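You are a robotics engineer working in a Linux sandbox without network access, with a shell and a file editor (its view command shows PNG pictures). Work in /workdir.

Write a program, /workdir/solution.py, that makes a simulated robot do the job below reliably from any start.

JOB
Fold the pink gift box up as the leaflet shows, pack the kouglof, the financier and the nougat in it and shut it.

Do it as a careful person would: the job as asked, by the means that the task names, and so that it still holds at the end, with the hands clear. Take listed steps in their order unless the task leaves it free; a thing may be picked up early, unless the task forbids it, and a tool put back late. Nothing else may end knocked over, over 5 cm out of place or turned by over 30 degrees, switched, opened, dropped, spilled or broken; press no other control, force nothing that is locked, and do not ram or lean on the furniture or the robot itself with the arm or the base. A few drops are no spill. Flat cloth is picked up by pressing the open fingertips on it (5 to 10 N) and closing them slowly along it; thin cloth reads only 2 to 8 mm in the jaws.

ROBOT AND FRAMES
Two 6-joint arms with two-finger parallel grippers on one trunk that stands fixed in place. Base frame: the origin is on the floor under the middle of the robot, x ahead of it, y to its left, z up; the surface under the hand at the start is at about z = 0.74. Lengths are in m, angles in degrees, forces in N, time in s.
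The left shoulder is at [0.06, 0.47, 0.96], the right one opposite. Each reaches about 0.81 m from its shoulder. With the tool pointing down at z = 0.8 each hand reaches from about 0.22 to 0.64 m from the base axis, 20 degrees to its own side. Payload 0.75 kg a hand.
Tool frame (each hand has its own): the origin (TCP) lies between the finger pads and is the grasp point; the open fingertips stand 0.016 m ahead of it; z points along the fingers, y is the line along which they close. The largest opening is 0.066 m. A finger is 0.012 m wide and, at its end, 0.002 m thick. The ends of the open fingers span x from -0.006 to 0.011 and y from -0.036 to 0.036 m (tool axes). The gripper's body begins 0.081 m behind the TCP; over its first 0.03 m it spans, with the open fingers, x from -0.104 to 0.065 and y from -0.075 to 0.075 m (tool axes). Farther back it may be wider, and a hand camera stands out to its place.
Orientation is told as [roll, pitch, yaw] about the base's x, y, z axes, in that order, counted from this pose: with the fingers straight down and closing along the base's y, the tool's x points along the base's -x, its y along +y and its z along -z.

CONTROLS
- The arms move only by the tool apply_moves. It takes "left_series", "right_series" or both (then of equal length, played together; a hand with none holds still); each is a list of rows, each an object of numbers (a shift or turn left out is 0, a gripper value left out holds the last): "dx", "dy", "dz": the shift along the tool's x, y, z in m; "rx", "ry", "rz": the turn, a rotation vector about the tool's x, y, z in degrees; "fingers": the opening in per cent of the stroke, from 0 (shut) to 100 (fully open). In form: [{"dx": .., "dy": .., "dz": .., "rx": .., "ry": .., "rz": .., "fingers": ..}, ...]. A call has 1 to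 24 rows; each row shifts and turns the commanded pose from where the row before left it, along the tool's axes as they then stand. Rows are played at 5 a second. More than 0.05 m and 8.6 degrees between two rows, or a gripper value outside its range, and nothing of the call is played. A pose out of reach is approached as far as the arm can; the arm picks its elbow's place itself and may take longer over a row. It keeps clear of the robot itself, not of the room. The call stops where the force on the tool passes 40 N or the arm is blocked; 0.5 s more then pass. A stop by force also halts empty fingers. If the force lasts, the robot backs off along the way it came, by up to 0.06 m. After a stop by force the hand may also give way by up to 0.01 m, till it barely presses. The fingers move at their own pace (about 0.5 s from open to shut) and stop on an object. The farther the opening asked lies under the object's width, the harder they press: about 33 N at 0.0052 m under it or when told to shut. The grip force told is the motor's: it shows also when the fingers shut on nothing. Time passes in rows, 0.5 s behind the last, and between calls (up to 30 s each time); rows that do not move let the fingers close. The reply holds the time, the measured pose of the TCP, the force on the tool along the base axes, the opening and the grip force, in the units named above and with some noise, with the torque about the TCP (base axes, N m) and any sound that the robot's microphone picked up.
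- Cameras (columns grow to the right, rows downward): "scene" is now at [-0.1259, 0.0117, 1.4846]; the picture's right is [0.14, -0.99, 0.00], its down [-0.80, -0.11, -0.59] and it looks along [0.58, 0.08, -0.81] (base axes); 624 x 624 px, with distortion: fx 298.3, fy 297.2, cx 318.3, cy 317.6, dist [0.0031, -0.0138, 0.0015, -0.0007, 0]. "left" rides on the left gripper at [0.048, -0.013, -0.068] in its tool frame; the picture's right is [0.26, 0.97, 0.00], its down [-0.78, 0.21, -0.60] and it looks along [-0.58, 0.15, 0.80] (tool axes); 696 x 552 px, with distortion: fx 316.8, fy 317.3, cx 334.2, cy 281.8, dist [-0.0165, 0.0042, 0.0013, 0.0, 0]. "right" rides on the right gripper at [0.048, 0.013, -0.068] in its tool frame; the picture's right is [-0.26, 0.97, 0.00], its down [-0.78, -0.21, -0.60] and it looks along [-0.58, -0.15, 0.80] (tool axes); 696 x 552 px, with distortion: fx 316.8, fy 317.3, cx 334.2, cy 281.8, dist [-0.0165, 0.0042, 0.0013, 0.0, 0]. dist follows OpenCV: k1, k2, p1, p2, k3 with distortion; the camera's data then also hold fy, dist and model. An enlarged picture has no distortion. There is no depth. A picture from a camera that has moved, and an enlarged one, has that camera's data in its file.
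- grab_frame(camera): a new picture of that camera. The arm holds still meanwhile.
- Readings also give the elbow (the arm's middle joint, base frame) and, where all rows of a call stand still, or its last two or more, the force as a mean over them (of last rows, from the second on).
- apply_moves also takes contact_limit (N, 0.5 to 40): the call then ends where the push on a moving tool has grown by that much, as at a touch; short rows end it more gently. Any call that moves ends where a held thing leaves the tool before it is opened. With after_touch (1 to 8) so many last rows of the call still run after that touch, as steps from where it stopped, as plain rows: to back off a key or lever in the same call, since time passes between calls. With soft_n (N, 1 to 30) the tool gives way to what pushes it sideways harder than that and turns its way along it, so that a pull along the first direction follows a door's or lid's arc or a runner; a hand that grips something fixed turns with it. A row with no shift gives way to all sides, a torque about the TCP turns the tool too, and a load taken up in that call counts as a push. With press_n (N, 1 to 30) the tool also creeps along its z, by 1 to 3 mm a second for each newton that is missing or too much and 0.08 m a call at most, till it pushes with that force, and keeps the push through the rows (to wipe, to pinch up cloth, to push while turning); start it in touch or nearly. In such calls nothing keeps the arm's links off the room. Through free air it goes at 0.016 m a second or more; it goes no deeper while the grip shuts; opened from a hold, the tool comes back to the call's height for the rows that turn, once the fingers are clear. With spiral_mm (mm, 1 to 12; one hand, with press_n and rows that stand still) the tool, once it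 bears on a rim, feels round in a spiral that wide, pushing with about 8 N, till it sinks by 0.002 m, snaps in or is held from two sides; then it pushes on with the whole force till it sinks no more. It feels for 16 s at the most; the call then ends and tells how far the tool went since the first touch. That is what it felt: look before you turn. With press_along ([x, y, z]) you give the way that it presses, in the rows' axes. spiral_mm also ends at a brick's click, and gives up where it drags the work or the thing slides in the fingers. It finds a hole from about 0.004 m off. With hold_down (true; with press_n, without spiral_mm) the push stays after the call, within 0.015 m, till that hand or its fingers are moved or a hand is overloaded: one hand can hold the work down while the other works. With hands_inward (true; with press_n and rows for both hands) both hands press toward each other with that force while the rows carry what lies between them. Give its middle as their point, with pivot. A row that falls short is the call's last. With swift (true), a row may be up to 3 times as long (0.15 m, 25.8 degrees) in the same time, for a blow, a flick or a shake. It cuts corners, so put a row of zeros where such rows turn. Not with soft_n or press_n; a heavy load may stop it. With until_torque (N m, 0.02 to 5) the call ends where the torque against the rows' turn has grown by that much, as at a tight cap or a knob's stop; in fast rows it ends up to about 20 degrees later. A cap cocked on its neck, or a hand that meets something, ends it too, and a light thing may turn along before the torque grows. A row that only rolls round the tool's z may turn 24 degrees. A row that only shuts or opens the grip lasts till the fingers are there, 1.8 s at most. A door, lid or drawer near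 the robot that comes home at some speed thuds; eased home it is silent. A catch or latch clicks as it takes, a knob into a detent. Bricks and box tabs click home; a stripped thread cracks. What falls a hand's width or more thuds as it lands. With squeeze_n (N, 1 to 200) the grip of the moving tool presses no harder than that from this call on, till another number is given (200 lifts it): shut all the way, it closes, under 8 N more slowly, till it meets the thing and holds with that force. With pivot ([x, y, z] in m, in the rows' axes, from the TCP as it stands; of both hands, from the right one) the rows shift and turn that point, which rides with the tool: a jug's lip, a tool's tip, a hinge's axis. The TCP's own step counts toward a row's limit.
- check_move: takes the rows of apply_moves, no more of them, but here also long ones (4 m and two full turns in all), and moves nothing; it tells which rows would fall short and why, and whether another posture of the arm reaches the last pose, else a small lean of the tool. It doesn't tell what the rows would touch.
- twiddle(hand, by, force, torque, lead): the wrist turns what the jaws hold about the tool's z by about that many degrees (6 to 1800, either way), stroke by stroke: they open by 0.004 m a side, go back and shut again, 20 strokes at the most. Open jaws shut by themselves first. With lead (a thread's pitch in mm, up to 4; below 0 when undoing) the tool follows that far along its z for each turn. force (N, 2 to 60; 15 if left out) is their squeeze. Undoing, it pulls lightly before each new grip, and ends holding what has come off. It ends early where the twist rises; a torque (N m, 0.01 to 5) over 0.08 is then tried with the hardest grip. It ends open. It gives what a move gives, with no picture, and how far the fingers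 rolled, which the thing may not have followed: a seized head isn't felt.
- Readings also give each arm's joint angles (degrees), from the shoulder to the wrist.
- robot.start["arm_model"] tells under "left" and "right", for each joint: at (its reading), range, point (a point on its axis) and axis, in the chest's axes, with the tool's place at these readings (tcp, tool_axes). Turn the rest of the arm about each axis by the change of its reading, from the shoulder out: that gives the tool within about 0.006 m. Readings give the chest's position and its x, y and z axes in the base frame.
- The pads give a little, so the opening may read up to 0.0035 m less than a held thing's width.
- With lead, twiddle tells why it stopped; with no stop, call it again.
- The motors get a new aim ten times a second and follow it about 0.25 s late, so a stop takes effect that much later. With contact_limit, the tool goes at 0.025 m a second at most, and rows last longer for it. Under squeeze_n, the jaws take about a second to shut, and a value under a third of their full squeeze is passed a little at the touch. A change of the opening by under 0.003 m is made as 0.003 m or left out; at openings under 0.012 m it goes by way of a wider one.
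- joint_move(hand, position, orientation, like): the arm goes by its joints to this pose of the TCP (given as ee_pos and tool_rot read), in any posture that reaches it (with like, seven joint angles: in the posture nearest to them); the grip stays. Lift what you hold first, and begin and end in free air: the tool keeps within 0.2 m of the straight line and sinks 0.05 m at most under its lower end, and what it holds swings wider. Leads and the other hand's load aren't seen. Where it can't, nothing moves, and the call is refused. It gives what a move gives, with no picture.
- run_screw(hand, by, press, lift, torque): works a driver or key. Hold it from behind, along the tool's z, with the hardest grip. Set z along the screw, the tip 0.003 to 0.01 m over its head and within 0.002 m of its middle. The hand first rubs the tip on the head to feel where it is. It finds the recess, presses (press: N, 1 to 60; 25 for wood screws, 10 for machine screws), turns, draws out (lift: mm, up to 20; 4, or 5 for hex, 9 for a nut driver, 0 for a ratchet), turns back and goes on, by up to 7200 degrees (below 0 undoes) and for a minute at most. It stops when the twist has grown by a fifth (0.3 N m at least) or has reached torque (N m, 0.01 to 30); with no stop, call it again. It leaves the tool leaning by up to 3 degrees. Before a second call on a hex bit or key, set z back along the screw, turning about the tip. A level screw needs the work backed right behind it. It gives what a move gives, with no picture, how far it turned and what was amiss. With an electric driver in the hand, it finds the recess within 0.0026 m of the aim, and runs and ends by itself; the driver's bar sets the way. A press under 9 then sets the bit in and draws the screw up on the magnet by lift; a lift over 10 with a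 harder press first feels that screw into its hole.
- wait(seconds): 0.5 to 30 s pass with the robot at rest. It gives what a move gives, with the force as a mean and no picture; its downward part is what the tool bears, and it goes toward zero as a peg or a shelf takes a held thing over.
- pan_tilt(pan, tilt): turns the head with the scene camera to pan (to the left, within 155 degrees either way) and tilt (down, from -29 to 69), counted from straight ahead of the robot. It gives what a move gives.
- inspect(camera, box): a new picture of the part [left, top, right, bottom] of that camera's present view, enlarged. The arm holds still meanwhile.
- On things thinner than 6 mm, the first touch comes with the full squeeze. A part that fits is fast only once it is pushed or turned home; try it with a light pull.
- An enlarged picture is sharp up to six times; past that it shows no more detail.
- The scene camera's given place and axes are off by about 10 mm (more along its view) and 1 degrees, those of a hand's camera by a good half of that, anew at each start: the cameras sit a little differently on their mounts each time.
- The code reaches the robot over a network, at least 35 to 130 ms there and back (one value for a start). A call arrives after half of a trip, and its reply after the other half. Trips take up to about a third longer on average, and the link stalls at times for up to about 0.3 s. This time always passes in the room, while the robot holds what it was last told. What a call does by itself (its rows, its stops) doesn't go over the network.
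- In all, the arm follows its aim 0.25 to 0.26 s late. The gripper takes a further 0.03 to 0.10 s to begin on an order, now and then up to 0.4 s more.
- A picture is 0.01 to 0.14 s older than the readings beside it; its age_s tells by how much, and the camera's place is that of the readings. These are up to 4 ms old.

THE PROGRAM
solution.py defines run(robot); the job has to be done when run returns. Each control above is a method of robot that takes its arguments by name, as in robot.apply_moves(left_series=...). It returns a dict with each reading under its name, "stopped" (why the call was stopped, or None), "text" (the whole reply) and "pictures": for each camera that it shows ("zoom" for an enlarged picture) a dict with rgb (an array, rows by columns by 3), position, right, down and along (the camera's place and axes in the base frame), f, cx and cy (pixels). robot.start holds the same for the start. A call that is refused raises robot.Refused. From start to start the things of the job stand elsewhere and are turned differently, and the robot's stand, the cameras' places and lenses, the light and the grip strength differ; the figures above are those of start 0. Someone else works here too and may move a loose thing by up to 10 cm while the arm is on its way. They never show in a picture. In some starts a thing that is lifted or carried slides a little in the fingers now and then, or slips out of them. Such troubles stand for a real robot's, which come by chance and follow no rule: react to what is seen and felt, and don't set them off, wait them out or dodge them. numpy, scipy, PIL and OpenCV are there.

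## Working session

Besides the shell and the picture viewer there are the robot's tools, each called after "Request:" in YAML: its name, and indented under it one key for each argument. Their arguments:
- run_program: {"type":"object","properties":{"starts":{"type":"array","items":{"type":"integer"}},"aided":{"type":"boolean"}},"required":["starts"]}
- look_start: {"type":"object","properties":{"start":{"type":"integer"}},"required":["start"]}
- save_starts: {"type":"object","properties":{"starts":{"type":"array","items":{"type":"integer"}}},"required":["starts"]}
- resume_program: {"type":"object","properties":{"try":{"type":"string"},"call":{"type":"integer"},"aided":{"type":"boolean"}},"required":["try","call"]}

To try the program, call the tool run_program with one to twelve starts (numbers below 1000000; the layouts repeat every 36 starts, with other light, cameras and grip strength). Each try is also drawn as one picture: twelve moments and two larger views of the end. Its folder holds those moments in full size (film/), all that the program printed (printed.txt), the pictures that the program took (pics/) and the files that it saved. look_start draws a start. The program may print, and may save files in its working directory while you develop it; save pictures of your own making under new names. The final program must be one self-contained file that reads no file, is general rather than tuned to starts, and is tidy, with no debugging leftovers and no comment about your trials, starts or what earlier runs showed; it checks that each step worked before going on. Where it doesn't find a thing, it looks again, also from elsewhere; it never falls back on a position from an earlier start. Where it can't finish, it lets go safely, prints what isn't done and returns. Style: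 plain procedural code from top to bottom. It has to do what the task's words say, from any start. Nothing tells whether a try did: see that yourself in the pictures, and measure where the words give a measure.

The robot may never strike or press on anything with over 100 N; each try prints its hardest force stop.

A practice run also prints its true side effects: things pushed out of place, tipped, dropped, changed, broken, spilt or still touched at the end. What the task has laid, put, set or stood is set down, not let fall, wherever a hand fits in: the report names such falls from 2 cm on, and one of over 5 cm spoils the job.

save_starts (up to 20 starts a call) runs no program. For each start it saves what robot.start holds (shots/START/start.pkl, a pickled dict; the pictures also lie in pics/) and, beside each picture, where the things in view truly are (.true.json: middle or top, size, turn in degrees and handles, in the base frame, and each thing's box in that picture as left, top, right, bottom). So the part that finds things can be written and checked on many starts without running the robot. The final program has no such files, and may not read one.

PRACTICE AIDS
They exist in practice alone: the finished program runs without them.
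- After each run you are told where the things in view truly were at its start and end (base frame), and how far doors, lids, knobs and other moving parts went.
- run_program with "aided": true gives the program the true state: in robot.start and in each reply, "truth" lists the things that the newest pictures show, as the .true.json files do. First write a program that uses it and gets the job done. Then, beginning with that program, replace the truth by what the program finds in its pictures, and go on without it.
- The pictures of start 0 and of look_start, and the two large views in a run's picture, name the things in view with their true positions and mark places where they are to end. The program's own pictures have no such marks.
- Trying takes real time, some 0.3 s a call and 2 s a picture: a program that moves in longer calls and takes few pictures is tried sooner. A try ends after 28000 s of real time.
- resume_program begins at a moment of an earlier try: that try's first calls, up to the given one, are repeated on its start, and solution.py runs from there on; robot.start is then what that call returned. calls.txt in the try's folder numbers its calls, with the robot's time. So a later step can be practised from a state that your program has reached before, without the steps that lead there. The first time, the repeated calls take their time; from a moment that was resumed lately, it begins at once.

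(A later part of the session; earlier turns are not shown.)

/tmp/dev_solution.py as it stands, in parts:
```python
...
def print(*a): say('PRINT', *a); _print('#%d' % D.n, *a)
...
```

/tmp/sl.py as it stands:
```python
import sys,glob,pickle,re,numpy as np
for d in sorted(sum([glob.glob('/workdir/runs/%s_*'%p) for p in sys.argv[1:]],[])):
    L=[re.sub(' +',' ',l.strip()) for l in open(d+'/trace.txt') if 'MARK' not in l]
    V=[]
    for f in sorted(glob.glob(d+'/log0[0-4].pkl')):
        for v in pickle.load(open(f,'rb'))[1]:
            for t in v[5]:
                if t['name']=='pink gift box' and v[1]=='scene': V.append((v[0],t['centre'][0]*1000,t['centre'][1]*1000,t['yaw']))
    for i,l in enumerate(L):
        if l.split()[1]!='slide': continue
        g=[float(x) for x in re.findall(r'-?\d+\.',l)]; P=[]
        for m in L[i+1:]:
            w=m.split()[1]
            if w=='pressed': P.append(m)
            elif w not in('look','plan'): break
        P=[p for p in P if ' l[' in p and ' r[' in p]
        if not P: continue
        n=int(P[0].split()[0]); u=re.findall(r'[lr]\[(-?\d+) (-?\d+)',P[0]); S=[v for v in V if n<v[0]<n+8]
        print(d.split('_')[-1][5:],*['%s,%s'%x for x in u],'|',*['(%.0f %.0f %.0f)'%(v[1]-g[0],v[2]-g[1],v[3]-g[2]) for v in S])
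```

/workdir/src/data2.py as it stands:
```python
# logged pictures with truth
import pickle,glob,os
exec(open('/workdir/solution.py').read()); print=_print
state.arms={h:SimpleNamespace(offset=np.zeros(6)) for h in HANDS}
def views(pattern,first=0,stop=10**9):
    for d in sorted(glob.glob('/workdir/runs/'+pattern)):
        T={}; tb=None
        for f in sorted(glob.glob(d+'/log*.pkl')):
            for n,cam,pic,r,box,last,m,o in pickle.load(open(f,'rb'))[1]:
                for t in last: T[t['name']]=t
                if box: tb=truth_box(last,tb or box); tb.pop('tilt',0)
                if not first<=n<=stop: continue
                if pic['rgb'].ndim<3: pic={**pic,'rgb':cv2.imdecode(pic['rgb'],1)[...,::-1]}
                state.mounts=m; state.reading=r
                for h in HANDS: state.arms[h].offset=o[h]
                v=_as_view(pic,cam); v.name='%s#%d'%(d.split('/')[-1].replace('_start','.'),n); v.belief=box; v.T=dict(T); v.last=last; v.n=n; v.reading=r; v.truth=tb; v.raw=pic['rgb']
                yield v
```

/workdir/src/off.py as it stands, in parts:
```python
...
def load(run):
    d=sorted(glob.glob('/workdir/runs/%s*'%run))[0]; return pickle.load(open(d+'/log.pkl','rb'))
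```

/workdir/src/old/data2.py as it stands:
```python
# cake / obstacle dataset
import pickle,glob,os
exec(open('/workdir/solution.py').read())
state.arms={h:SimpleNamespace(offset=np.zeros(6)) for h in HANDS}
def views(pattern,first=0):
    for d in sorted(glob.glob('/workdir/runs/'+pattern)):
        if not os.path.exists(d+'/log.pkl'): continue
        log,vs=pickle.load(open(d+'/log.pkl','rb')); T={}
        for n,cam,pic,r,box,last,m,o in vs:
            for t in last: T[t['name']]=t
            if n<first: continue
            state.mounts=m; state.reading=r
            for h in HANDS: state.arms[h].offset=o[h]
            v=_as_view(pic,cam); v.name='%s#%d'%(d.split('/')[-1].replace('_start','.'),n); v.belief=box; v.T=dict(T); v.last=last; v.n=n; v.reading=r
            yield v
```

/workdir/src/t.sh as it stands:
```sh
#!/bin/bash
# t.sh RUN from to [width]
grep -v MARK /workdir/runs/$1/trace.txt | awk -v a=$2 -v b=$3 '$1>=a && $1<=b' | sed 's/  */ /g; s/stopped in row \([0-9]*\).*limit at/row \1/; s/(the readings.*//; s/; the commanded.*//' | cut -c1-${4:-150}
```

```bash
cd /workdir/src; cat bz_things.py | sed -n 1,75p; cat dbg.py | sed -n 1,137p
```

```text
# ---------------------------------------------------------------- the other things on the table

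CAKES = {"financier": vec(56, 28, 18), "kouglof": vec(46, 46, 23), "nougat": vec(32, 32, 21)}
DISH_TOP = TABLE + 4


def top_view(view, image, centre, reach, cell):
    """A level square about `centre` as an image shows it; its columns grow with x, its rows with y."""
    grid = cell * np.arange(-(reach // cell), reach // cell + 1)
    points = centre + np.dstack([*np.meshgrid(grid, grid), np.zeros((len(grid),) * 2)])
    return sample(image, project(view, points)), points


def rectangle(centre, length, width, yaw):
    return centre + np.array([(1, 1, 0), (1, -1, 0), (-1, -1, 0), (-1, 1, 0)]) * (length / 2, width / 2, 0) @ turn(Z, yaw).T


def slopes(image, blur):
    smooth = cv2.GaussianBlur(image.astype(np.float32), (0, 0), blur)
    return np.dstack(np.gradient(smooth))


def cake_pattern(name, yaw, cell, slant):
    """The outline of a cake's top, and of its sides if its foot shows shifted by `slant`."""
    half = int(44 / cell)
    if name == "kouglof":
        radius = cell * np.hypot(*np.mgrid[-half:half + 1, -half:half + 1])
        shape = np.interp(radius, (5, 8, 15, 21), (-1.5, 1, 1, 0))
    else:
        top = rectangle(0, *(CAKES[name][:2] - 1), yaw)[:, :2]
        outline = cv2.convexHull(np.float32(np.r_[top, top + slant[:2]]))[:, 0]
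        shape = silhouette([outline / cell + half], (2 * half + 1,) * 2)
    edges = slopes(shape, 1)
    return edges / np.linalg.norm(edges, axis=2).sum()


def match_cake(view, name, near, reach):
    """The cake in a picture, within `reach` of a place: how well it matches (up to 1), its foot and its yaw."""
    height, cell, sight = CAKES[name][2], 1 if reach < 60 else 2, view.pose[0] - near
    rgb, points = top_view(view, view.rgb, near + Z * height, reach + 44, cell)
    red, green, blue = np.moveaxis(np.log(rgb + 25), -1, 0)
    edges = slopes(4 * (green - red) if name == "financier" else np.minimum(green, blue), 1.2 / cell) / cell
    edges /= np.maximum(np.linalg.norm(edges, axis=2, keepdims=True), 0.025)
    found, half = [], int(44 / cell)
    slants = [0 * sight] + [np.clip(0.9 * height * sight / sight[2], -14, 14)] * (name == "financier")
    for yaw, slant in itertools.product(range(0, {"financier": 180, "kouglof": 1, "nougat": 90}[name], 3 * cell), slants):
        _, best, _, (i, j) = cv2.minMaxLoc(cv2.matchTemplate(edges, cake_pattern(name, yaw, cell, slant), cv2.TM_CCORR))
        found.append(SimpleNamespace(quality=best, foot=points[j + half, i + half] - Z * height, yaw=yaw))
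    return max(found, key=lambda cake: cake.quality)


def largest_patch(mask, points):
    """The table points of a mask's largest connected part, thin lines left out."""
    count, labels, stats, _ = cv2.connectedComponentsWithStats(cv2.morphologyEx(np.uint8(mask), cv2.MORPH_OPEN, np.ones((5, 5))))
    return points[labels == 1 + np.argmax(stats[1:, cv2.CC_STAT_AREA])] if count > 1 else np.zeros((0, 3))


def filled(centre, length, width, yaw, spacing=12):
    """Points that cover a level rectangle."""
    sides = [np.linspace(-size / 2, size / 2, 2 + int(size / spacing)) for size in (length, width)]
    return centre + np.array(list(itertools.product(*sides, [0]))) @ turn(Z, yaw).T


def bounding_rectangle(points, height):
    centre, size, yaw = cv2.minAreaRect(points[:, :2].astype(np.float32))
    return vec(*centre, TABLE + height), *size, yaw


def survey_table():
    """Find the dish, the slate and the leaflet, which the box and the hands have to keep clear of."""
    for view in overviews():
        layers, points = top_view(view, np.dstack([view.rgb, view.colours[..., 0]]), vec(450, 100, TABLE), 560, 3)
        red, green, blue = np.moveaxis(np.log(layers[..., :3] + 8), -1, 0)


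# ---- development aids
import pickle, base64, zlib, time, traceback, inspect as _inspect
np.set_printoptions(linewidth=200, suppress=True, precision=1)
D = SimpleNamespace(n=0, log=[], views=[], truth={}, last=[], t0=time.time(), shown={}, off=None, stack=[], trace=set(), cheat=False, lines=[], part=0, dry=False, tb=None)
def say(*a): D.lines.append('%4d %s' % (D.n, ' '.join(map(str, a))))
_print = print
def print(*a): say('PRINT', *a); _print('#%d' % D.n, *a)
_call = call
def call(name, **arguments):
    r = _call(name, **arguments); D.n += 1
    if r.get('pictures'):
        D.last = r.get('truth', [])
        for t in D.last: D.truth[t['name'].replace('pink gift box ', '')] = t
    if name == 'apply_moves':
        D.log.append((D.n, list(D.stack), [k[:-7] for k in arguments if k.endswith('_series')], {h: (a.command, a.aim, a.push, a.way.copy(), a.sag.copy(), a.offset.copy(), a.opening) for h, a in state.arms.items()},
                      {k: v for k, v in r.items() if k not in ('pictures', 'truth', 'text')}))
    for l in r['text'].split('\n'):
        if 'heard' in l: say('   ', l[:120])
    if r.get('stopped'): say('    STOP', r['stopped'][:160])
    return r
_as_view = as_view
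def as_view(picture, camera):
    p = {**picture, 'rgb': cv2.imencode('.jpg', picture['rgb'][..., ::-1], [cv2.IMWRITE_JPEG_QUALITY, 96, cv2.IMWRITE_JPEG_SAMPLING_FACTOR, cv2.IMWRITE_JPEG_SAMPLING_FACTOR_444])[1]}
    D.views.append((D.n, camera, p, {k: x for k, x in state.reading.items() if k not in ('pictures', 'truth', 'text')}, dict(getattr(state, 'box', {})), D.last, dict(state.mounts), {h: a.offset for h, a in state.arms.items()}))
    return _as_view(picture, camera)
def dump():
    pickle.dump((D.log, D.views), open('log%02d.pkl' % D.part, 'wb')); D.part += 1; D.log, D.views = [], []
    open('trace.txt', 'w').write('\n'.join(D.lines) + '\n')
def mark(name):
    s = {k: v for k, v in vars(state).items() if k not in ('robot', 'reading', 'shots')}
    if 'overview' in s: s['overview'] = SimpleNamespace(**{**vars(s['overview']), 'rgb': np.zeros((624, 1, 1), 'u1'), 'colours': None})
    open('mark_%s.txt' % name, 'w').write(base64.b64encode(zlib.compress(pickle.dumps((D.n, s, D.off, name)))).decode())
    say('MARK', name, 'call', D.n, 'clock', state.reading.get('clock'), 'real %.0f' % (time.time() - D.t0))
def restore(robot):
    text = RESUME if RESUME != 1 else RESUMES[min(RESUMES, key=lambda t: abs(t - (robot.start.get('clock') or robot.wait(seconds=0.5)['clock'])))]
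    D.n, s, D.off, name = pickle.loads(zlib.decompress(base64.b64decode(text)))
    state.locked = set(); vars(state).update(wish=None, bad_places=[], choices=[], bad_choices=[]); vars(state).update(s); [vars(a).setdefault('held_at',0) for a in state.arms.values()]; state.robot = robot; state.shots = []; state.reading = robot.start
    if 'left_ee_pos' not in robot.start: call('wait', seconds=0.5)
    return name
NAMES = {'front wall': 'front', 'back wall': 'back', 'tuck flap': 'flap'}
for _s in ('left', 'right'): NAMES.update({_s + ' outer wall': _s + ' outer', _s + ' wall top': _s + ' top', _s + ' inner wall': _s + ' inner', _s + ' lid wing': _s + ' wing'})
def truth_box(last=None, box=None):
    b = dict(box if box is not None else state.box); last = D.last if last is None else last
    for t in last:
        n = t['name'].replace('pink gift box ', '')
        if n == 'pink gift box': b['x'], b['y'], b['yaw'], b['tilt'] = t['centre'][0] * 1000, t['centre'][1] * 1000, t['yaw'], t['tilt']
        if 'now' in t and NAMES.get(n, n) in PANELS: b[NAMES.get(n, n)] = t['now']
    return b
def abbr(h): return ''.join(w[0] for w in h.split()) if ' ' in h else h
def short(b):
    ch = [h for h in HINGES if abs(D.shown.get(h, 0) - b[h]) > 2.5]; D.shown.update({h: b[h] for h in ch})
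    return '(%.0f %.0f %.0f%s) ' % (b['x'], b['y'], b['yaw'], ' tilt %s' % b['tilt'] if b.get('tilt') else '') + ' '.join('%s %.0f' % (abbr(h), b[h]) for h in ch)
def tips():
    B = turn(Z, state.box['yaw']); out = []
    for h, a in state.arms.items():
        if a.aim[0][2] < TABLE + 230:
            p = actual(h)[0]; f = lambda v: '%.0f %.0f %.0f' % tuple(B.T @ v)
            out.append('%s[%s e %s F %s g%.0f]' % (h[0], f(p - at(0, 0, 0)), f(p - a.aim[0]), f(force(h)), gap(h)))
    return ' '.join(out)
def peek(tag):
    if D.truth: close_up(np.vstack(corners(state.box)), 40); D.tb = truth_box(box=D.tb)
    say('   ', tag, short(D.tb) if D.truth else '', tips())
_look = look
def look(loose=None, *alt, **o):
    _look(loose, *alt, **o); b = state.box
    if not D.truth: return say('    look', short(b), 'q %.2f' % state.support)
    t = D.tb = truth_box(box=D.tb)
    if D.off is None: D.off = place() - place(t)
    e = place() - place(t) - D.off
    fresh = truth_box(box={})
    bad = [h for h in HINGES if h in fresh and abs(b[h] - t[h]) > (5 if h in (loose or ()) else 9)]
    if loose or bad or spread_of(e) > 7 or state.support < 0.7:
        say('    look', short(t), '| q %.2f' % state.support, 'E %s' % e if spread_of(e) > 7 else '', *['%s %.0f!%.0f' % (abbr(h), b[h], t[h]) for h in bad])
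    if D.cheat:
        b.update({h: t[h] for h in bad if abs(b[h] - t[h]) > 10})
        if spread_of(e) > 18: b.update(zip(('x', 'y', 'yaw'), place(t) + D.off))
MN = ['q1', 'q2', 'q3', 'q4', 'q5', 'q6', 'plat', 'table', 'things', 'other', 'box']
def note(hand, what, keys, cloud, tips, limit, moved=()):
    m = np.min([margins(hand, k, c, tips, c is cloud) for k, c in zip(keys, [cloud] * (len(keys) - len(moved)) + list(moved))], axis=0)
    bad = ' '.join('%s %.0f' % (n, v) for n, v in zip(MN, m) if v < limit)
    if bad: say('    plan', hand[0], what, '|', bad)
_easiest = easiest
def easiest(hand, plan, *choices, **o):
    best = _easiest(hand, plan, *choices, **o); keys = plan(*best); cloud = box_points(o.get('folds'), o.get('ignore', ()))
    note(hand, str(best).replace(' ', ''), keys, cloud, 22, 5, [box_points(dict(zip(("x", "y", "yaw"), s)), o.get('ignore', ())) for s in o.get('way', ())])
    return best
_play = play
def play(paths, **o):
    caller = _inspect.stack(0)[1].function
    if caller == 'travel':
        for h, rows in paths.items(): note(h, 'travel', rows, box_points(), 0, -1)
    _play(paths, **o)
    if caller == 'move' and D.stack and D.stack[-1] in D.trace and _inspect.stack(0)[2].function == D.stack[-1]: (wall(next(iter(paths)), 'L') if D.stack[-1] in ('crease_top', 'roll_over', 'click_home') else 0, D.stack[-1] in ('crease_top', 'roll_over', 'click_home')) [1] or peek('L%d' % (_inspect.stack(0)[2].lineno - globals()['_' + D.stack[-1]].__code__.co_firstlineno))
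_rest = rest
def rest(seconds): _rest(seconds); D.dry or peek('peak')
def wrapped(name):
    f = globals()['_' + name] = globals()[name]
    def g(*a, **k):
        D.dry or D.stack or mark('c%d' % D.n) or D.lines.pop()
        say('  ' * len(D.stack) + name, *[np.round(x) if isinstance(x, np.ndarray) else x for x in a[:3] if isinstance(x, (str, int, np.ndarray))]); D.stack.append(name)
        try: return f(*a, **k)
        finally: D.stack.pop()
    globals()[name] = g
for _n in 'calibrate slide carry tip_up lift_lid overfold_back fold_front fold_ear raise_side square_back crease_top roll_over click_home bend_wing pinch_wing bend_flap pack shut_lid press_lid withdraw'.split(): wrapped(_n)
_press = press
def press(hand, *a): _press(hand, *a); say('    pressed', tips())
_grip = grip
def grip(hand, n): _grip(hand, n); say('    grip', tips())
_find_cake = find_cake
def find_cake(name):
    c = _find_cake(name); t = D.truth.get(name)
    say('    cake', name, 'q %.2f' % c.quality, np.round(c.foot[:2]), c.yaw, t and (t['centre'], t['yaw'], t['tilt'])); return c
STAGES = [l.strip() for l in SOURCE_RUN.split('\n')]
def run(robot):
    try:
        first = 0
        if RESUME: restore(robot); first = state.stage
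        if EXP:
            try: exec(EXP, globals())
            finally: _print('\n'.join(l[5:] for l in D.lines if 'MARK' not in l)[-QUIET:])
            return
        for i in range(first, min(len(STAGES), LAST)):
            state.stage, state.robot = i, robot
            if i: say('==', i, STAGES[i]); D.dry or (mark('s%d' % i), dump())
            exec(STAGES[i], globals(), {'robot': robot})
        print('END', state.reading.get('clock'), 'real %.0f' % (time.time() - D.t0))
    except Trouble as trouble:
        print('NOT DONE stage', state.stage, trouble); D.dry or withdraw()
    except Exception:
        print(traceback.format_exc()[-700:])
    finally: D.dry or (mark('end'), dump())
LAST, EXP, QUIET = 99, None, 1
def wall(hand, tag=''):
    close_up(np.vstack(corners(state.box)), 40); t = D.tb = truth_box(box=D.tb); o, p, i = [t[hand + n] for n in (' outer', ' top', ' inner')]
    say(tag, '%.1f %.1f %.1f' % (o, p, i), 'tab %.1f %.1f' % tuple(chain_point((58.1, o), (6.9, p), (58.3, i)) * (-1, 1) + (0, 1.5)), 'ears %.0f %.0f' % (t[hand + ' front ear'], t[hand + ' back ear']), re.search(hand[0] + r'\[.*?\]|$', tips())[0])
```

```bash
cd /workdir/src; cat vw.py; cat /tmp/lg.py; ls /workdir/runs/105_start36/pics | sed -n 1,5p; ls /workdir/runs/105_start36/pics | wc -l; python3 /tmp/lg.py 105_start36 212 234 left;  python3 /tmp/lg.py 105_start36 212 234 right
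```

```text
# vw.py RUN first stop [model]: logged pictures side by side -> /tmp/o.png
import sys
exec(open('/workdir/src/data2.py').read())
out=[]
for v in views(sys.argv[1],int(sys.argv[2]),int(sys.argv[3])):
    im=np.ascontiguousarray(v.raw)
    if len(sys.argv)>4:
        for c in corners(v.belief): cv2.polylines(im,[np.round(project(v,c)).astype(np.int32)],True,(0,0,255),1)
    im=cv2.resize(im,(int(480*im.shape[1]/im.shape[0]),480),interpolation=cv2.INTER_AREA); cv2.putText(im,str(v.n),(5,20),0,0.7,(255,255,0),2); out.append(im)
out=out[:6]
if len(out)>3: out=[cv2.resize(o,(480,480)) for o in out]+[np.zeros((480,480,3),'u1')]*(6-len(out)); im=np.vstack([np.hstack(out[:3]),np.hstack(out[3:])])
else: im=np.hstack(out)
cv2.imwrite('/tmp/o.png',im[...,::-1])
import sys,os,pickle,glob
os.chdir('/tmp'); exec(open('/workdir/solution.py').read())
run_,a,b,h=sys.argv[1],int(sys.argv[2]),int(sys.argv[3]),sys.argv[4]
box=None
L=[];V=[]
for f in sorted(glob.glob('/workdir/runs/%s/log*.pkl'%run_)):
    l,v=pickle.load(open(f,'rb')); L+=l; V+=[(x[0],x[4]) for x in v]
for n,stack,hands,arms,r in L:
    if a<=n<=b and h in hands:
        state.reading=r; cmd,aim,push,way,sag,off,op=arms[h]; state.arms={h:SimpleNamespace(offset=off)}
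        state.box=([x for m,x in V if m>=n]+[V[-1][1]])[0]; B=turn(Z,state.box['yaw']); p,ax=actual(h); f=lambda v:'%.1f %.1f %.1f'%tuple(B.T@v)
        _print(n,stack[-1:] and stack[-1][:7],'at',f(p-at(0,0,0)),'e',f(p-aim[0]),'rot',f(rotation_vector(ax@aim[1].T)),'F',f(force(h)),'M %.0f %.0f'%tuple(1000*B.T@r[h+'_moment'])[:2],'g %.1f/%.0f'%(gap(h),op),'sag',*["%.1f"%s for s in sag])
000_left.json
000_left.png
000_right.json
000_right.png
000_scene.json
348
212 slide at -29.3 -3.9 11.9 e 0.7 1.1 -0.7 rot 0.1 -0.3 -0.0 F 0.2 -0.2 -2.2 M 5 9 g 0.0/0 sag -0.1 0.1 0.1 0.9 0.1 -1.0
213 slide at -28.8 -3.9 5.7 e 1.2 1.1 1.1 rot 0.2 -0.4 0.1 F -5.6 -1.9 8.6 M -100 127 g 0.0/0 sag -0.1 0.1 0.1 0.9 0.1 -1.0
214 slide at -29.0 -3.6 5.8 e 1.0 1.4 1.2 rot 0.2 -0.4 0.3 F 0.6 2.2 19.8 M -3 94 g 0.0/0 sag -0.1 0.1 0.1 0.9 0.1 -1.0
216 slide at -28.8 -7.0 5.8 e 1.4 -8.2 1.2 rot -0.2 0.4 -1.0 F -2.8 -7.5 28.5 M -232 198 g 0.0/0 sag -0.1 0.1 0.1 0.9 0.1 -1.0
218 slide at -24.2 11.2 5.4 e 2.5 -8.9 0.8 rot -0.1 0.3 4.4 F 0.6 -15.4 23.3 M -153 90 g 0.0/0 sag -0.1 0.1 0.1 0.9 0.1 -1.0
222 slide at -43.7 9.1 10.1 e -18.8 -17.0 5.5 rot 3.2 0.1 22.8 F -0.1 -2.2 -0.7 M -97 -25 g 0.0/0 sag -0.1 0.1 0.1 0.9 0.1 -1.0
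226 slide at -62.7 45.8 26.5 e -35.5 -5.9 21.9 rot 5.8 -0.3 23.1 F 0.5 0.9 4.0 M 6 -19 g 0.0/0 sag -0.1 0.1 0.1 0.9 0.1 -1.0
230 slide at -95.0 73.7 29.4 e -51.5 -15.0 24.7 rot 5.8 -0.0 22.8 F 1.0 1.6 3.0 M 42 34 g 0.0/0 sag -0.1 0.1 0.1 0.9 0.1 -1.0
216 slide at 91.4 -30.8 -0.3 e 8.2 -2.1 -3.4 rot -0.6 -1.2 0.1 F 0.3 -1.0 18.8 M -224 -6 g 0.0/0 sag -0.0 0.1 0.1 0.1 -0.1 -0.1
218 slide at 94.2 -24.4 -1.0 e 17.6 21.2 -4.1 rot 0.0 -1.2 1.5 F 7.5 8.2 16.6 M 15 -68 g 0.0/0 sag -0.0 0.1 0.1 0.1 -0.1 -0.1
222 slide at 82.3 -55.8 -1.0 e 10.1 -5.3 -4.1 rot -0.0 -0.7 8.1 F 1.0 6.2 15.6 M -6 -95 g 0.0/0 sag -0.0 0.1 0.1 0.1 -0.1 -0.1
226 slide at 75.0 -68.7 -0.9 e 5.3 -16.9 -4.0 rot -0.5 -0.4 8.4 F -5.3 5.1 12.9 M -61 -40 g 0.0/0 sag -0.0 0.1 0.1 0.1 -0.1 -0.1
230 slide at 76.2 -65.4 -1.1 e 4.8 -16.7 -4.2 rot -0.4 -0.1 8.4 F -5.5 6.4 21.3 M -71 62 g 0.0/0 sag -0.0 0.1 0.1 0.1 -0.1 -0.1
234 slide at 71.9 -72.6 9.7 e -2.1 -43.7 -7.4 rot -1.8 0.6 10.2 F -2.1 -0.1 -1.2 M -18 -13 g 0.0/0 sag -0.0 0.1 0.1 0.1 -0.1 -0.1
```

```bash
cd /workdir/src; python3 vw.py 105_start36 214 234 m; python3 - <<'EOF'
import pickle,glob
for f in sorted(glob.glob('/workdir/runs/105_start36/log0[1-3].pkl')):
    for v in pickle.load(open(f,'rb'))[1]:
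        if 205<v[0]<246:
            T={t['name']:t for t in v[5]}
            b=T.get('pink gift box'); print(v[0],v[1],b and (b['centre'],b['yaw'],b['tilt']),[T[n]['now'] for n in ('pink gift box back wall','pink gift box lid') if n in T],'belief',[round(v[4][k]) for k in ('x','y','yaw','back','lid')])
EOF
```

```text
215 scene ([0.302, 0.212, 0.741], -59.0, 0) [83.8, -13.9] belief [307, 207, -60, 84, -13]
217 scene ([0.306, 0.218, 0.741], -67.0, 0) [78.3, -13.8] belief [325, 218, -81, 82, -12]
219 scene ([0.334, 0.228, 0.741], -84.0, 0) [71.2, -13.8] belief [344, 229, -102, 78, -13]
220 scene ([0.334, 0.228, 0.741], -84.0, 0) [71.2, -13.8] belief [344, 229, -102, 78, -13]
221 scene ([0.334, 0.228, 0.741], -84.0, 0) [71.2, -13.8] belief [344, 229, -102, 78, -13]
223 scene ([0.328, 0.229, 0.742], -88.0, 0) [64.5, -13.9] belief [362, 214, -105, 71, -15]
224 scene ([0.328, 0.229, 0.742], -88.0, 0) [64.5, -13.9] belief [362, 214, -105, 71, -15]
225 scene ([0.328, 0.229, 0.742], -88.0, 0) [64.5, -13.9] belief [362, 214, -105, 71, -15]
227 scene ([0.346, 0.22, 0.741], -97.0, 0) [29.1, -14.1] belief [380, 200, -107, 65, -15]
228 scene ([0.346, 0.22, 0.741], -97.0, 0) [29.1, -14.1] belief [380, 200, -107, 65, -15]
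229 scene ([0.346, 0.22, 0.741], -97.0, 0) [29.1, -14.1] belief [380, 200, -107, 65, -15]
231 scene ([0.351, 0.22, 0.742], -99.0, 0) [22.4, -14.0] belief [380, 200, -107, 32, -18]
232 scene ([0.351, 0.22, 0.742], -99.0, 0) [22.3, -14.0] belief [380, 200, -107, 32, -18]
233 scene ([0.351, 0.22, 0.742], -99.0, 0) [22.3, -14.0] belief [380, 200, -107, 32, -18]
242 scene ([0.343, 0.222, 0.767], -103.0, 28) [37.5] belief [354, 213, -101, 28, -21]
243 scene ([0.343, 0.222, 0.767], -103.0, 28) [37.5] belief [354, 213, -101, 28, -21]
244 scene ([0.343, 0.222, 0.767], -103.0, 28) [37.5] belief [354, 213, -101, 28, -21]
245 scene ([0.343, 0.222, 0.767], -103.0, 28) [37.5] belief [345, 216, -104, 12, -18]
```

View /tmp/o.png

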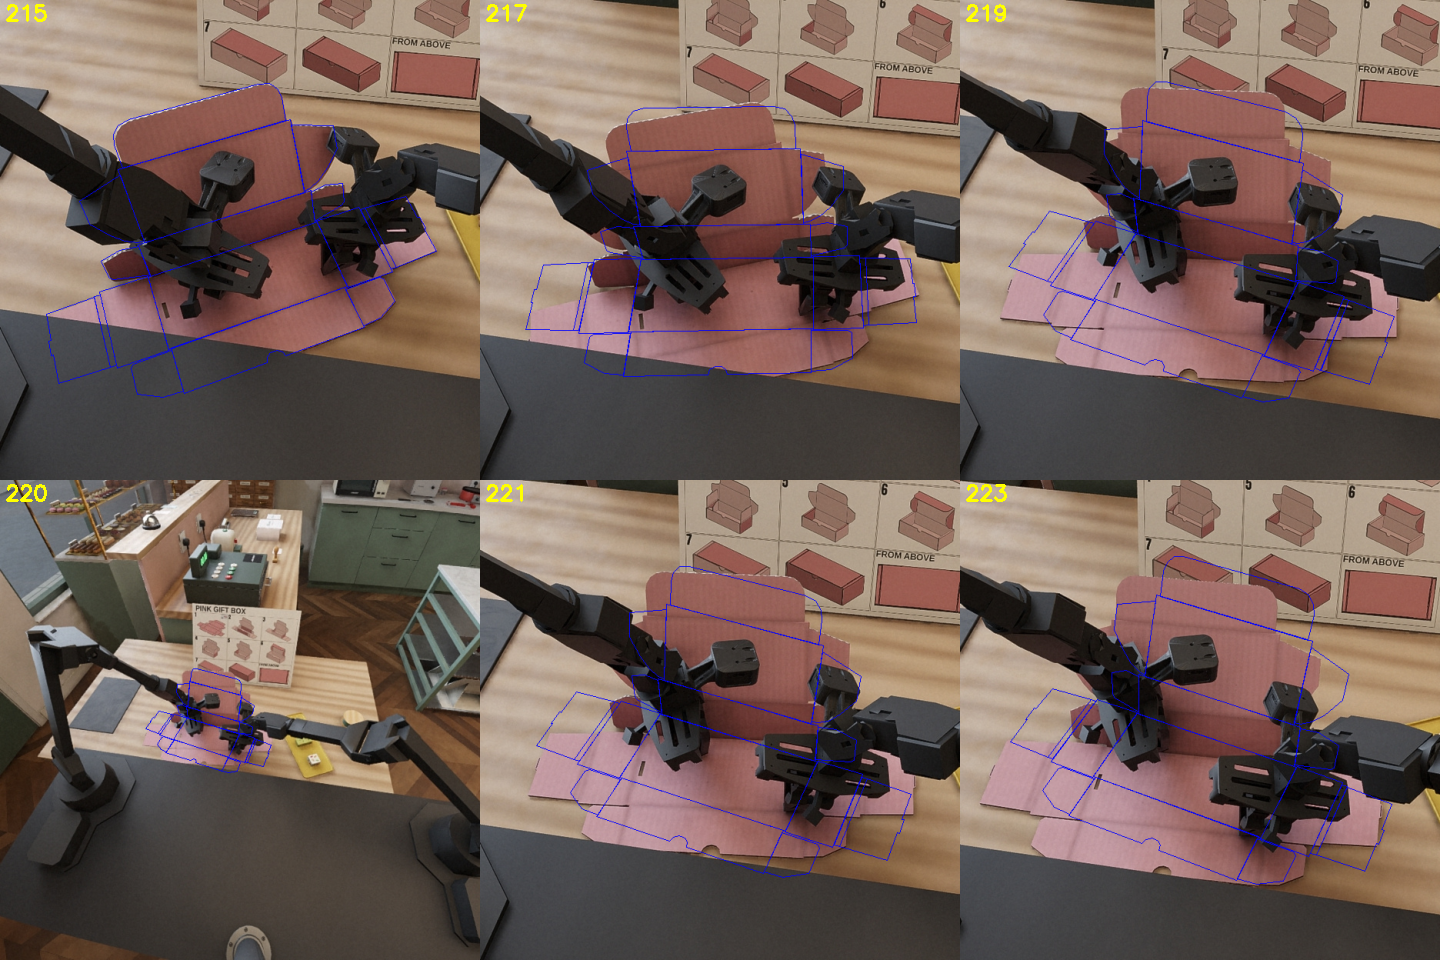

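```bash
cd /workdir/src; python3 /tmp/sl.py 105; echo; ./t.sh 105_start54 225 310 170; echo; ./t.sh 105_start54 385 480 170
```

```text
17 -58,58 126,76 | (4 -22 -56) (3 -19 -37) (1 -26 -24) (3 -32 -23)
17 -61,59 151,0 | (2 -32 -23) (4 -13 -3) (1 -4 0)
17 -31,-5 87,-21 | (-104 29 44) (-81 19 43) (-56 12 41) (-34 3 27)
36 -60,61 151,-0 | (37 11 -59) (37 42 -34) (24 20 -31)
36 -60,60 152,-0 | (24 20 -31) (12 12 -28) (4 12 -18) (-2 11 2)
36 -29,-4 87,-23 | (-78 12 48) (-74 18 40) (-46 28 23) (-46 28 23) (-46 28 23)
36 -58,60 151,1 | (-43 24 3) (-3 7 0)
43 -61,59 124,76 | (1 -16 -48) (-3 -24 -35) (-1 -30 -23) (0 -23 -20)
43 -59,61 151,2 | (-1 -24 -20) (2 -8 -4) (3 1 0)
43 -31,-6 85,-19 | (-99 28 47) (-78 22 47) (-53 13 45) (-48 12 43)
43 -140,1 149,1 | (6 3 11) (6 -6 -3)
43 -140,1 150,0 | (26 -6 -5) (2 -4 0)
46 -59,60 149,1 | (-10 -41 -20) (-8 -17 -3) (-1 1 1)
46 -30,-3 90,-18 | (-105 30 46) (-79 22 46) (-52 12 45) (-51 9 40)
46 -139,1 150,-0 | (-25 6 25) (-12 1 9) (-1 -2 -3)
49 -62,59 150,-0 | (27 -17 9) (10 -2 -1)
49 -28,-6 150,1 | (-65 41 46) (-62 54 34) (-59 63 26) (-29 35 11)
51 -31,-5 149,-0 | (-89 -8 47) (-81 14 40) (-48 41 26) (-23 23 12)
52 -59,60 151,2 | (13 55 -29) (11 46 -13) (8 26 -4) (5 3 -1)
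52 -30,-4 150,-1 | (-70 -25 45) (-55 -8 43) (-39 8 42) (-19 4 26)
54 -60,61 151,1 | (43 44 -52) (41 45 -36) (33 38 -24) (27 30 -21)
54 -60,60 151,1 | (27 29 -21) (17 24 -3) (-2 2 -1)
54 -29,-5 86,-21 | (-78 -18 47) (-72 -1 45) (-66 15 43)
54 -31,-5 152,-0 | (-67 12 41) (-47 7 31) (-22 1 17)
54 -140,1 150,0 | (14 -7 7) (3 0 -1)
55 -61,59 149,-1 | (-4 15 -38) (-14 47 -14)
55 -59,59 149,2 | (-15 45 -14) (-10 33 -1) (-1 6 -1)
55 -28,-4 149,1 | (-90 -20 47) (-63 -7 38) (-30 11 26) (-11 3 14)

 233 peak (302 223 -60) back 155 lid -50 lbe -60 rbe -60 rw -8 l[-2 31 14 e -2 2 3 F -2 9 22 g45] r[85 -18 3 e 0 1 2 F 2 -4 26 g0]
 242 look (302 223 -60) back 90 lid -26 lbe -33 rw -1 | q 0.97 
 242 == 3 raise_front()
 242 slide [ 380. 240. -107.]
 256 pressed r[86 -21 4 e 1 -1 2 F 3 -2 20 g0]
 261 pressed l[-29 -5 6 e 1 0 2 F 0 -1 23 g0] r[86 -21 3 e 1 -1 2 F 2 -1 18 g0]
 267 STOP row 5 41 N 
 267 PRINT While tipping the right inner wall up: a move was stopped: row 5 41 N 
 267 withdraw
 276 look (314 253 -66) back 85 rbe -33 | q 0.98 
 276 slide [ 380. 240. -107.]
 277 plan r (0.3,(150,0),-20,30,-90) | plat 5
 289 pressed r[152 -0 3 e 2 -1 1 F 0 3 20 g0]
 294 pressed l[-31 -5 5 e -1 -0 2 F -1 -1 28 g0] r[152 -0 3 e 2 -0 1 F -1 2 19 g0]
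 300 STOP row 10 40 N 
 300 PRINT While tipping the right inner wall up: a move was stopped: row 10 40 N 
 300 withdraw
 309 look (383 239 -99) back 82 | q 0.97 
 309 tip_up left right inner

 387 pressed r[150 0 3 e 0 0 2 F 1 0 23 g0]
 392 pressed l[-140 1 6 e -0 1 2 F -1 1 22 g0] r[150 0 3 e 0 0 2 F -2 1 20 g0]
 404 tip_up left front
 414 STOP row 1 40 N 
 414 PRINT While tipping the front wall up: a move was stopped: row 1 40 N 
 414 withdraw
 419 look (381 240 -108) | q 0.95 
 419 tip_up left front
 436 peak (381 240 -108) front 11 l[-95 -77 10 e -0 -0 1 F 0 -8 26 g63]
 445 peak (382 240 -108) front 39 l[-95 -73 24 e -0 -3 -0 F 1 -10 26 g54]
 448 look (385 238 -109) front 18 | q 0.93 
 464 pressed r[138 6 2 e 3 1 2 F -1 -0 25 g0]
 465 fold_front
 469 STOP row 6 40 N 
 469 PRINT While folding the front wall: a move was stopped: row 6 40 N 
 469 withdraw
 478 look (385 237 -109) | q 0.95 
```

```bash
cd /workdir/src; sed -n 150,323p a_base.py
```

```text
        raise Trouble("the cake has slipped out of the fingers")
    return reply


def read_pose(hand):
    axes = Rotation.from_euler("xyz", state.reading[hand + "_tool_rot"], degrees=True).as_matrix() @ TOOL_DOWN
    return 1000 * np.array(state.reading[hand + "_ee_pos"]) + axes @ TCP_TO_TIPS, axes


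def read_joints(hand):
    return inverse(hand, read_pose(hand))


def actual(hand):
    """Where the tool really is: the readings corrected by the calibration."""
    return forward(hand, read_joints(hand) + state.arms[hand].offset)


def force(hand):
    return np.array(state.reading[hand + "_ft_force"])


def gap(hand):
    return 1000 * state.reading[hand + "_finger_gap"]


def resume_from_here(hand):
    """Take the arm's present pose as its aim.

    offset: true minus read joint angles; sag: what the joints' model misses; way: each joint's last direction.
    """
    arm, read = state.arms[hand], read_joints(hand)
    arm.push, arm.sag, arm.way = np.zeros(3), np.zeros(6), np.zeros(6)
    lead = deflection(hand, read, arm.push) * (hand not in state.holds)
    arm.command, arm.aim, arm.joints = forward(hand, read + lead), actual(hand), read + arm.offset + lead


def key(point, axes, opening=None, push=(0, 0, 0)):
    """A waypoint: a pose, the opening there, and the force that the tips are to exert there."""
    return SimpleNamespace(pose=(np.asarray(point, float), axes), opening=opening, push=np.asarray(push, float))


def between(a, b, share):
    twist = rotation_vector(a[1].T @ b[1])
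    return a[0] + (b[0] - a[0]) * share, a[1] @ turn(twist, share)


def distance(a, b, step, angle):
    """The number of rows that it takes from pose a to pose b."""
    return max(np.linalg.norm(b[0] - a[0]) / step, np.linalg.norm(rotation_vector(a[1].T @ b[1])) / angle)


def interpolate(hand, keys, step, angle):
    arm = state.arms[hand]
    last, rows = key(*arm.aim, arm.opening, arm.push), []
    for k in keys:
        opening = last.opening if k.opening is None else k.opening
        count = max(1, math.ceil(max(distance(last.pose, k.pose, step, angle), abs(opening - last.opening) / 25,
                                     np.linalg.norm(k.push - last.push) / 5) - 1e-6))
        for share in np.arange(1, count + 1) / count:
            rows.append(key(*between(last.pose, k.pose, share), last.opening + (opening - last.opening) * share,
                            last.push + (k.push - last.push) * share))
        last = rows[-1]
    return rows


def compensate(hand, row):
    """The pose to command so that the soft, sticky joints come to this row and exert its force."""
    arm = state.arms[hand]
    if not reachable(hand, row.pose):
        raise Trouble("the %s arm does not reach %s" % (hand, np.round(row.pose[0])))
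    q = inverse(hand, row.pose)
    q = q + deflection(hand, q, row.push) - arm.sag
    arm.way = np.clip(arm.way + (q - arm.joints) / 0.06, -1, 1)
    arm.joints, arm.aim, arm.push, arm.opening = q, row.pose, row.push, row.opening
    return forward(hand, q - arm.offset + arm.way * FRICTION)


def series(hand, commands):
    arm, rows = state.arms[hand], []
    for (point, axes), opening in commands:
        start, frame = arm.command
        shift = frame.T @ (point - start - (axes - frame) @ TCP_TO_TIPS) / 1000
        values = [*shift, *rotation_vector(frame.T @ axes), np.clip(100 * opening / OPEN, 0, 100)]
        rows.append(dict(zip(("dx", "dy", "dz", "rx", "ry", "rz", "fingers"), map(float, values))))
        arm.command = point, axes
    return rows


def in_short_steps(commands):
    """The commands, each a pose and an opening for each hand, with more between those that lie too far apart."""
    last, result = {hand: state.arms[hand].command for hand in commands[0]}, []
    for command in commands:
        parts = max(1, math.ceil(max(distance(last[hand], pose, 46, 8.2) for hand, (pose, _) in command.items())))
        result += [{hand: (between(last[hand], pose, part / parts), opening) for hand, (pose, opening) in command.items()}
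                   for part in range(1, parts + 1)]
        last = {hand: pose for hand, (pose, _) in command.items()}
    return result


def anchor(hand):
    """Give the command anew as an absolute pose, since the robot changes it at a stop or near its own body."""
    arm = state.arms[hand]
    if distance(actual(hand), arm.aim, 9, 3) > 1:
        resume_from_here(hand)
    point, axes = arm.command
    with contextlib.suppress(state.robot.Refused):
        call("joint_move", hand=hand, position=((point - axes @ TCP_TO_TIPS) / 1000).tolist(), like=state.reading[hand + "_joint angles"],
             orientation=Rotation.from_matrix(axes @ TOOL_DOWN).as_euler("xyz", degrees=True).tolist())


def play(paths, **options):
    """Play rows, given for one hand or both, in calls of at most 24."""
    for hand, rows in paths.items():
        for row in rows:
            if not reachable(hand, row.pose):
                raise Trouble("the %s arm does not reach %s" % (hand, np.round(row.pose[0])))
    queue = [{hand: (compensate(hand, row), row.opening) for hand, rows in paths.items() for row in rows[i:i + 1] or rows[-1:]}
             for i in range(max(map(len, paths.values())))]
    while queue:
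        queue, before = in_short_steps(queue), {hand: vars(arm).copy() for hand, arm in state.arms.items()}
        rows = {hand + "_series": series(hand, [command[hand] for command in queue[:24]]) for hand in queue[0]}
        stopped = call("apply_moves", **rows, **options)["stopped"]
        if not stopped:
            queue = queue[24:]
            continue
        for hand in HANDS:
            resume_from_here(hand)
        row = re.search(r"row (\d+).*held thing left", stopped)
        if not row:
            raise Trouble("a move was stopped: " + stopped)
        # Card that slides off a finger is no mishap: the other hand takes up its hold again, and the move goes on.
        for hand, arm in state.arms.items():
            vars(arm).update(before[hand], command=arm.command)
        idle = {hand: (arm["command"], arm["opening"]) for hand, arm in before.items() if hand not in paths}
        waiting = {hand: (state.arms[hand].command, opening) for hand, (_, opening) in queue[int(row.group(1)) - 1].items()}
        queue = [{**idle, **command} for command in [waiting] * 3 + queue[int(row.group(1)) - 1:]]


def move(hand, *keys, step=30.0, angle=7.0, **options):
    """Go through waypoints on straight lines, by at most `step` and `angle` a row."""
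    play({hand: interpolate(hand, keys, step, angle)}, **options)


def joint_rows(hand, first, last):
    """Rows that go from one waypoint to another by the joints, which is safe from the wrist's limits."""
    start, end = inverse(hand, first.pose), inverse(hand, last.pose)
    probes = [forward(hand, start + (end - start) * share) for share in np.linspace(0, 1, 9)]
    count = math.ceil(8 * max(distance(a, b, 36, 7.2) for a, b in zip(probes, probes[1:])) - 1e-3)
    opening = state.arms[hand].opening if last.opening is None else last.opening
    return [key(*forward(hand, start + (end - start) * i / count), opening) for i in range(1, count + 1)]


def here(hand):
    arm = state.arms[hand]
    return key(*arm.aim, arm.opening)


def swing(hand, goal):
    if not reachable(hand, goal.pose):
        raise Trouble("the %s arm does not reach %s" % (hand, np.round(goal.pose[0])))
    return joint_rows(hand, here(hand), goal) or [goal]


def settle(hand, tolerance=1.8, bearing=np.zeros(3)):
    """Make up for what the joints' model misses here, except in the direction in which the tips bear on something."""
    arm = state.arms[hand]
    for _ in range(3):
        point, axes = actual(hand)
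        point = point - bearing * ((point - arm.aim[0]) @ bearing)
        if np.linalg.norm(point - arm.aim[0]) < tolerance:
            return
        arm.sag = arm.sag + 0.7 * (inverse(hand, (point, axes)) - inverse(hand, arm.aim))
        play({hand: [key(*arm.aim, arm.opening, arm.push)] * 2})
```

```bash
cd /workdir/src; cat > /tmp/sl.py <<'EOF'
import sys,glob,pickle,re,numpy as np
for d in sorted(sum([glob.glob('/workdir/runs/%s_*'%p) for p in sys.argv[1:]],[])):
    L=[re.sub(' +',' ',l.strip()) for l in open(d+'/trace.txt') if 'MARK' not in l]
    V=[]
    for f in sorted(glob.glob(d+'/log0[0-4].pkl')):
        for v in pickle.load(open(f,'rb'))[1]:
            for t in v[5]:
                if t['name']=='pink gift box' and v[1]=='scene': V.append((v[0],t['centre'][0]*1000,t['centre'][1]*1000,t['yaw']))
    for i,l in enumerate(L):
        if l.split()[1]!='slide': continue
        g=[float(x) for x in re.findall(r'-?\d+\.',l)]; P=[]; end=9999; stop=''
        for m in L[i+1:]:
            w=m.split()[1]
            if w=='pressed' and not (P and ' l[' in P[-1] and ' r[' in P[-1]): P.append(m)
            elif w=='STOP': stop='STOP'
            elif w not in('look','plan'): end=int(m.split()[0]); break
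        P=[p for p in P if ' l[' in p and ' r[' in p]
        if not P: continue
        n=int(P[0].split()[0]); u=re.findall(r'[lr]\[(-?\d+) (-?\d+)',P[0]); S=['(%.0f %.0f %.0f)'%(v[1]-g[0],v[2]-g[1],v[3]-g[2]) for v in V if n<v[0]<=end]
        print(d.split('_')[-1][5:],n,*['%s,%s'%x for x in u],'|',*[s for k,s in enumerate(S) if not k or s!=S[k-1]],stop)
EOF
cp /tmp/sl.py /workdir/dev/; python3 /tmp/sl.py 105; echo; ./t.sh 105_start46 140 245 170
```

```text
17 91 -58,58 126,76 | (4 -22 -56) (3 -19 -37) (1 -26 -24) (3 -32 -23) (2 -31 -23) 
17 126 -61,59 151,0 | (2 -32 -23) (4 -13 -3) (1 -4 0) (2 -7 -1) 
17 236 -31,-5 87,-21 | (-104 29 44) (-81 19 43) (-56 12 41) (-34 3 27) (-12 3 10) (-3 -3 3) (-3 -2 3) 
36 77 -60,61 151,-0 | (37 11 -59) (37 42 -34) (24 20 -31) (24 21 -31) 
36 109 -60,60 152,-0 | (24 20 -31) (12 12 -28) (4 12 -18) (-2 11 2) (-2 10 1) 
36 214 -29,-4 87,-23 | (-78 12 48) (-74 18 40) (-46 28 23) (-52 29 19) (-34 20 10) (-29 20 8) (-37 22 4) 
36 272 -58,60 151,1 | (-43 24 3) (-3 7 0) (-6 9 0) 
43 91 -61,59 124,76 | (1 -16 -48) (-3 -24 -35) (-1 -30 -23) (0 -23 -20) (-1 -23 -20) 
43 126 -59,61 151,2 | (-1 -24 -20) (2 -8 -4) (3 1 0) (4 0 0) 
43 347 -31,-6 85,-19 | (-99 28 47) (-78 22 47) (-53 13 45) (-48 12 43) (-2 10 18) (8 4 11) (6 3 11) 
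43 390 -140,1 149,1 | (6 3 11) (6 -6 -3) (5 -5 -3) 
43 536 -140,1 150,0 | (26 -6 -5) (2 -4 0) (2 -4 -1) 
46 91 -59,60 149,1 | (-10 -41 -20) (-8 -17 -3) (-1 1 1) (-1 0 1) 
46 220 -30,-3 90,-18 | (-105 30 46) (-79 22 46) (-52 12 45) (-51 9 40) STOP
46 265 -139,1 150,-0 | (-25 6 25) (-12 1 9) (-1 -2 -3) (-2 -1 -3) 
49 95 -62,59 150,-0 | (27 -17 9) (10 -2 -1) (8 -2 0) 
49 200 -28,-6 150,1 | (-65 41 46) (-62 54 34) (-59 63 26) (-29 35 11) (4 -2 -1) (3 -2 -1) 
51 186 -31,-5 149,-0 | (-89 -8 47) (-81 14 40) (-48 41 26) (-23 23 12) (3 0 2) (2 1 2) 
52 91 -59,60 151,2 | (13 55 -29) (11 46 -13) (8 26 -4) (5 3 -1) (4 3 -1) 
52 243 -30,-4 150,-1 | (-70 -25 45) (-55 -8 43) (-39 8 42) (-19 4 26) (6 -5 4) (3 -3 4) 
54 72 -60,61 151,1 | (43 44 -52) (41 45 -36) (33 38 -24) (27 30 -21) 
54 110 -60,60 151,1 | (27 29 -21) (17 24 -3) (-2 2 -1) 
54 261 -29,-5 86,-21 | (-78 -18 47) (-72 -1 45) (-66 15 43) STOP
54 294 -31,-5 152,-0 | (-67 12 41) (-47 7 31) (-22 1 17) STOP
54 392 -140,1 150,0 | (14 -7 7) (3 0 -1) (1 0 -1) 
55 71 -61,59 149,-1 | (-4 15 -38) (-14 47 -14) 
55 107 -59,59 149,2 | (-15 45 -14) (-10 33 -1) (-1 6 -1) (-2 7 -1) 
55 215 -28,-4 149,1 | (-90 -20 47) (-63 -7 38) (-30 11 26) (-11 3 14) (2 -3 4) (1 -2 4) 

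 142 peak (271 193 -60) flap 42 l[-27 227 19 e -7 9 1 F 0 12 26 g49] r[84 -22 4 e -0 -2 2 F 2 -2 25 g0]
 145 look (270 193 -60) flap 20 | q 0.95 
 145 lift_lid
 155 peak (264 194 -57 tilt 5) front 5 back 100 lid 4 flap 7 l[-4 8 142 e -4 -1 -8 F 2 4 -4 g2] r[82 -21 6 e -3 -3 4 F 3 -3 28 g0]
 157 STOP row 1 40 N 
 157 PRINT While lifting the lid: a move was stopped: row 1 40 N 
 157 withdraw
 166 look (271 195 -61) back 52 lid 0 flap 15 | q 0.94 
 180 pressed r[86 -21 4 e 1 -1 2 F 4 -5 26 g0]
 181 overfold_back
 189 peak (271 194 -61) front 1 back 152 lid -45 lbe -48 rbe -48 rw -4 l[-3 32 15 e -3 1 1 F -0 8 16 g45] r[85 -20 4 e 1 -1 2 F 5 -5 27 g0]
 198 look (271 195 -60) back 88 lid -21 lbe -24 | q 0.97 
 198 == 3 raise_front()
 198 slide [ 380. 160. -107.]
 212 pressed r[84 -20 3 e -1 -0 3 F -0 2 22 g0]
 212 plan l (0.3,(-30,-5),-45,5,90) | plat 1 box -0
 220 pressed l[-30 -3 3 e -0 2 0 F -9 3 19 g0] r[90 -18 3 e 5 1 3 F 6 -3 25 g0]
 230 STOP row 13 40 N 
 230 PRINT While tipping the right inner wall up: a move was stopped: row 13 40 N 
 230 withdraw
 242 look (355 166 -82) back 78 rbe -24 rw -1 | q 0.94 flap -28!17
 242 slide [ 380. 160. -107.]
 243 look (355 166 -82) | q 0.93 flap -28!17
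```

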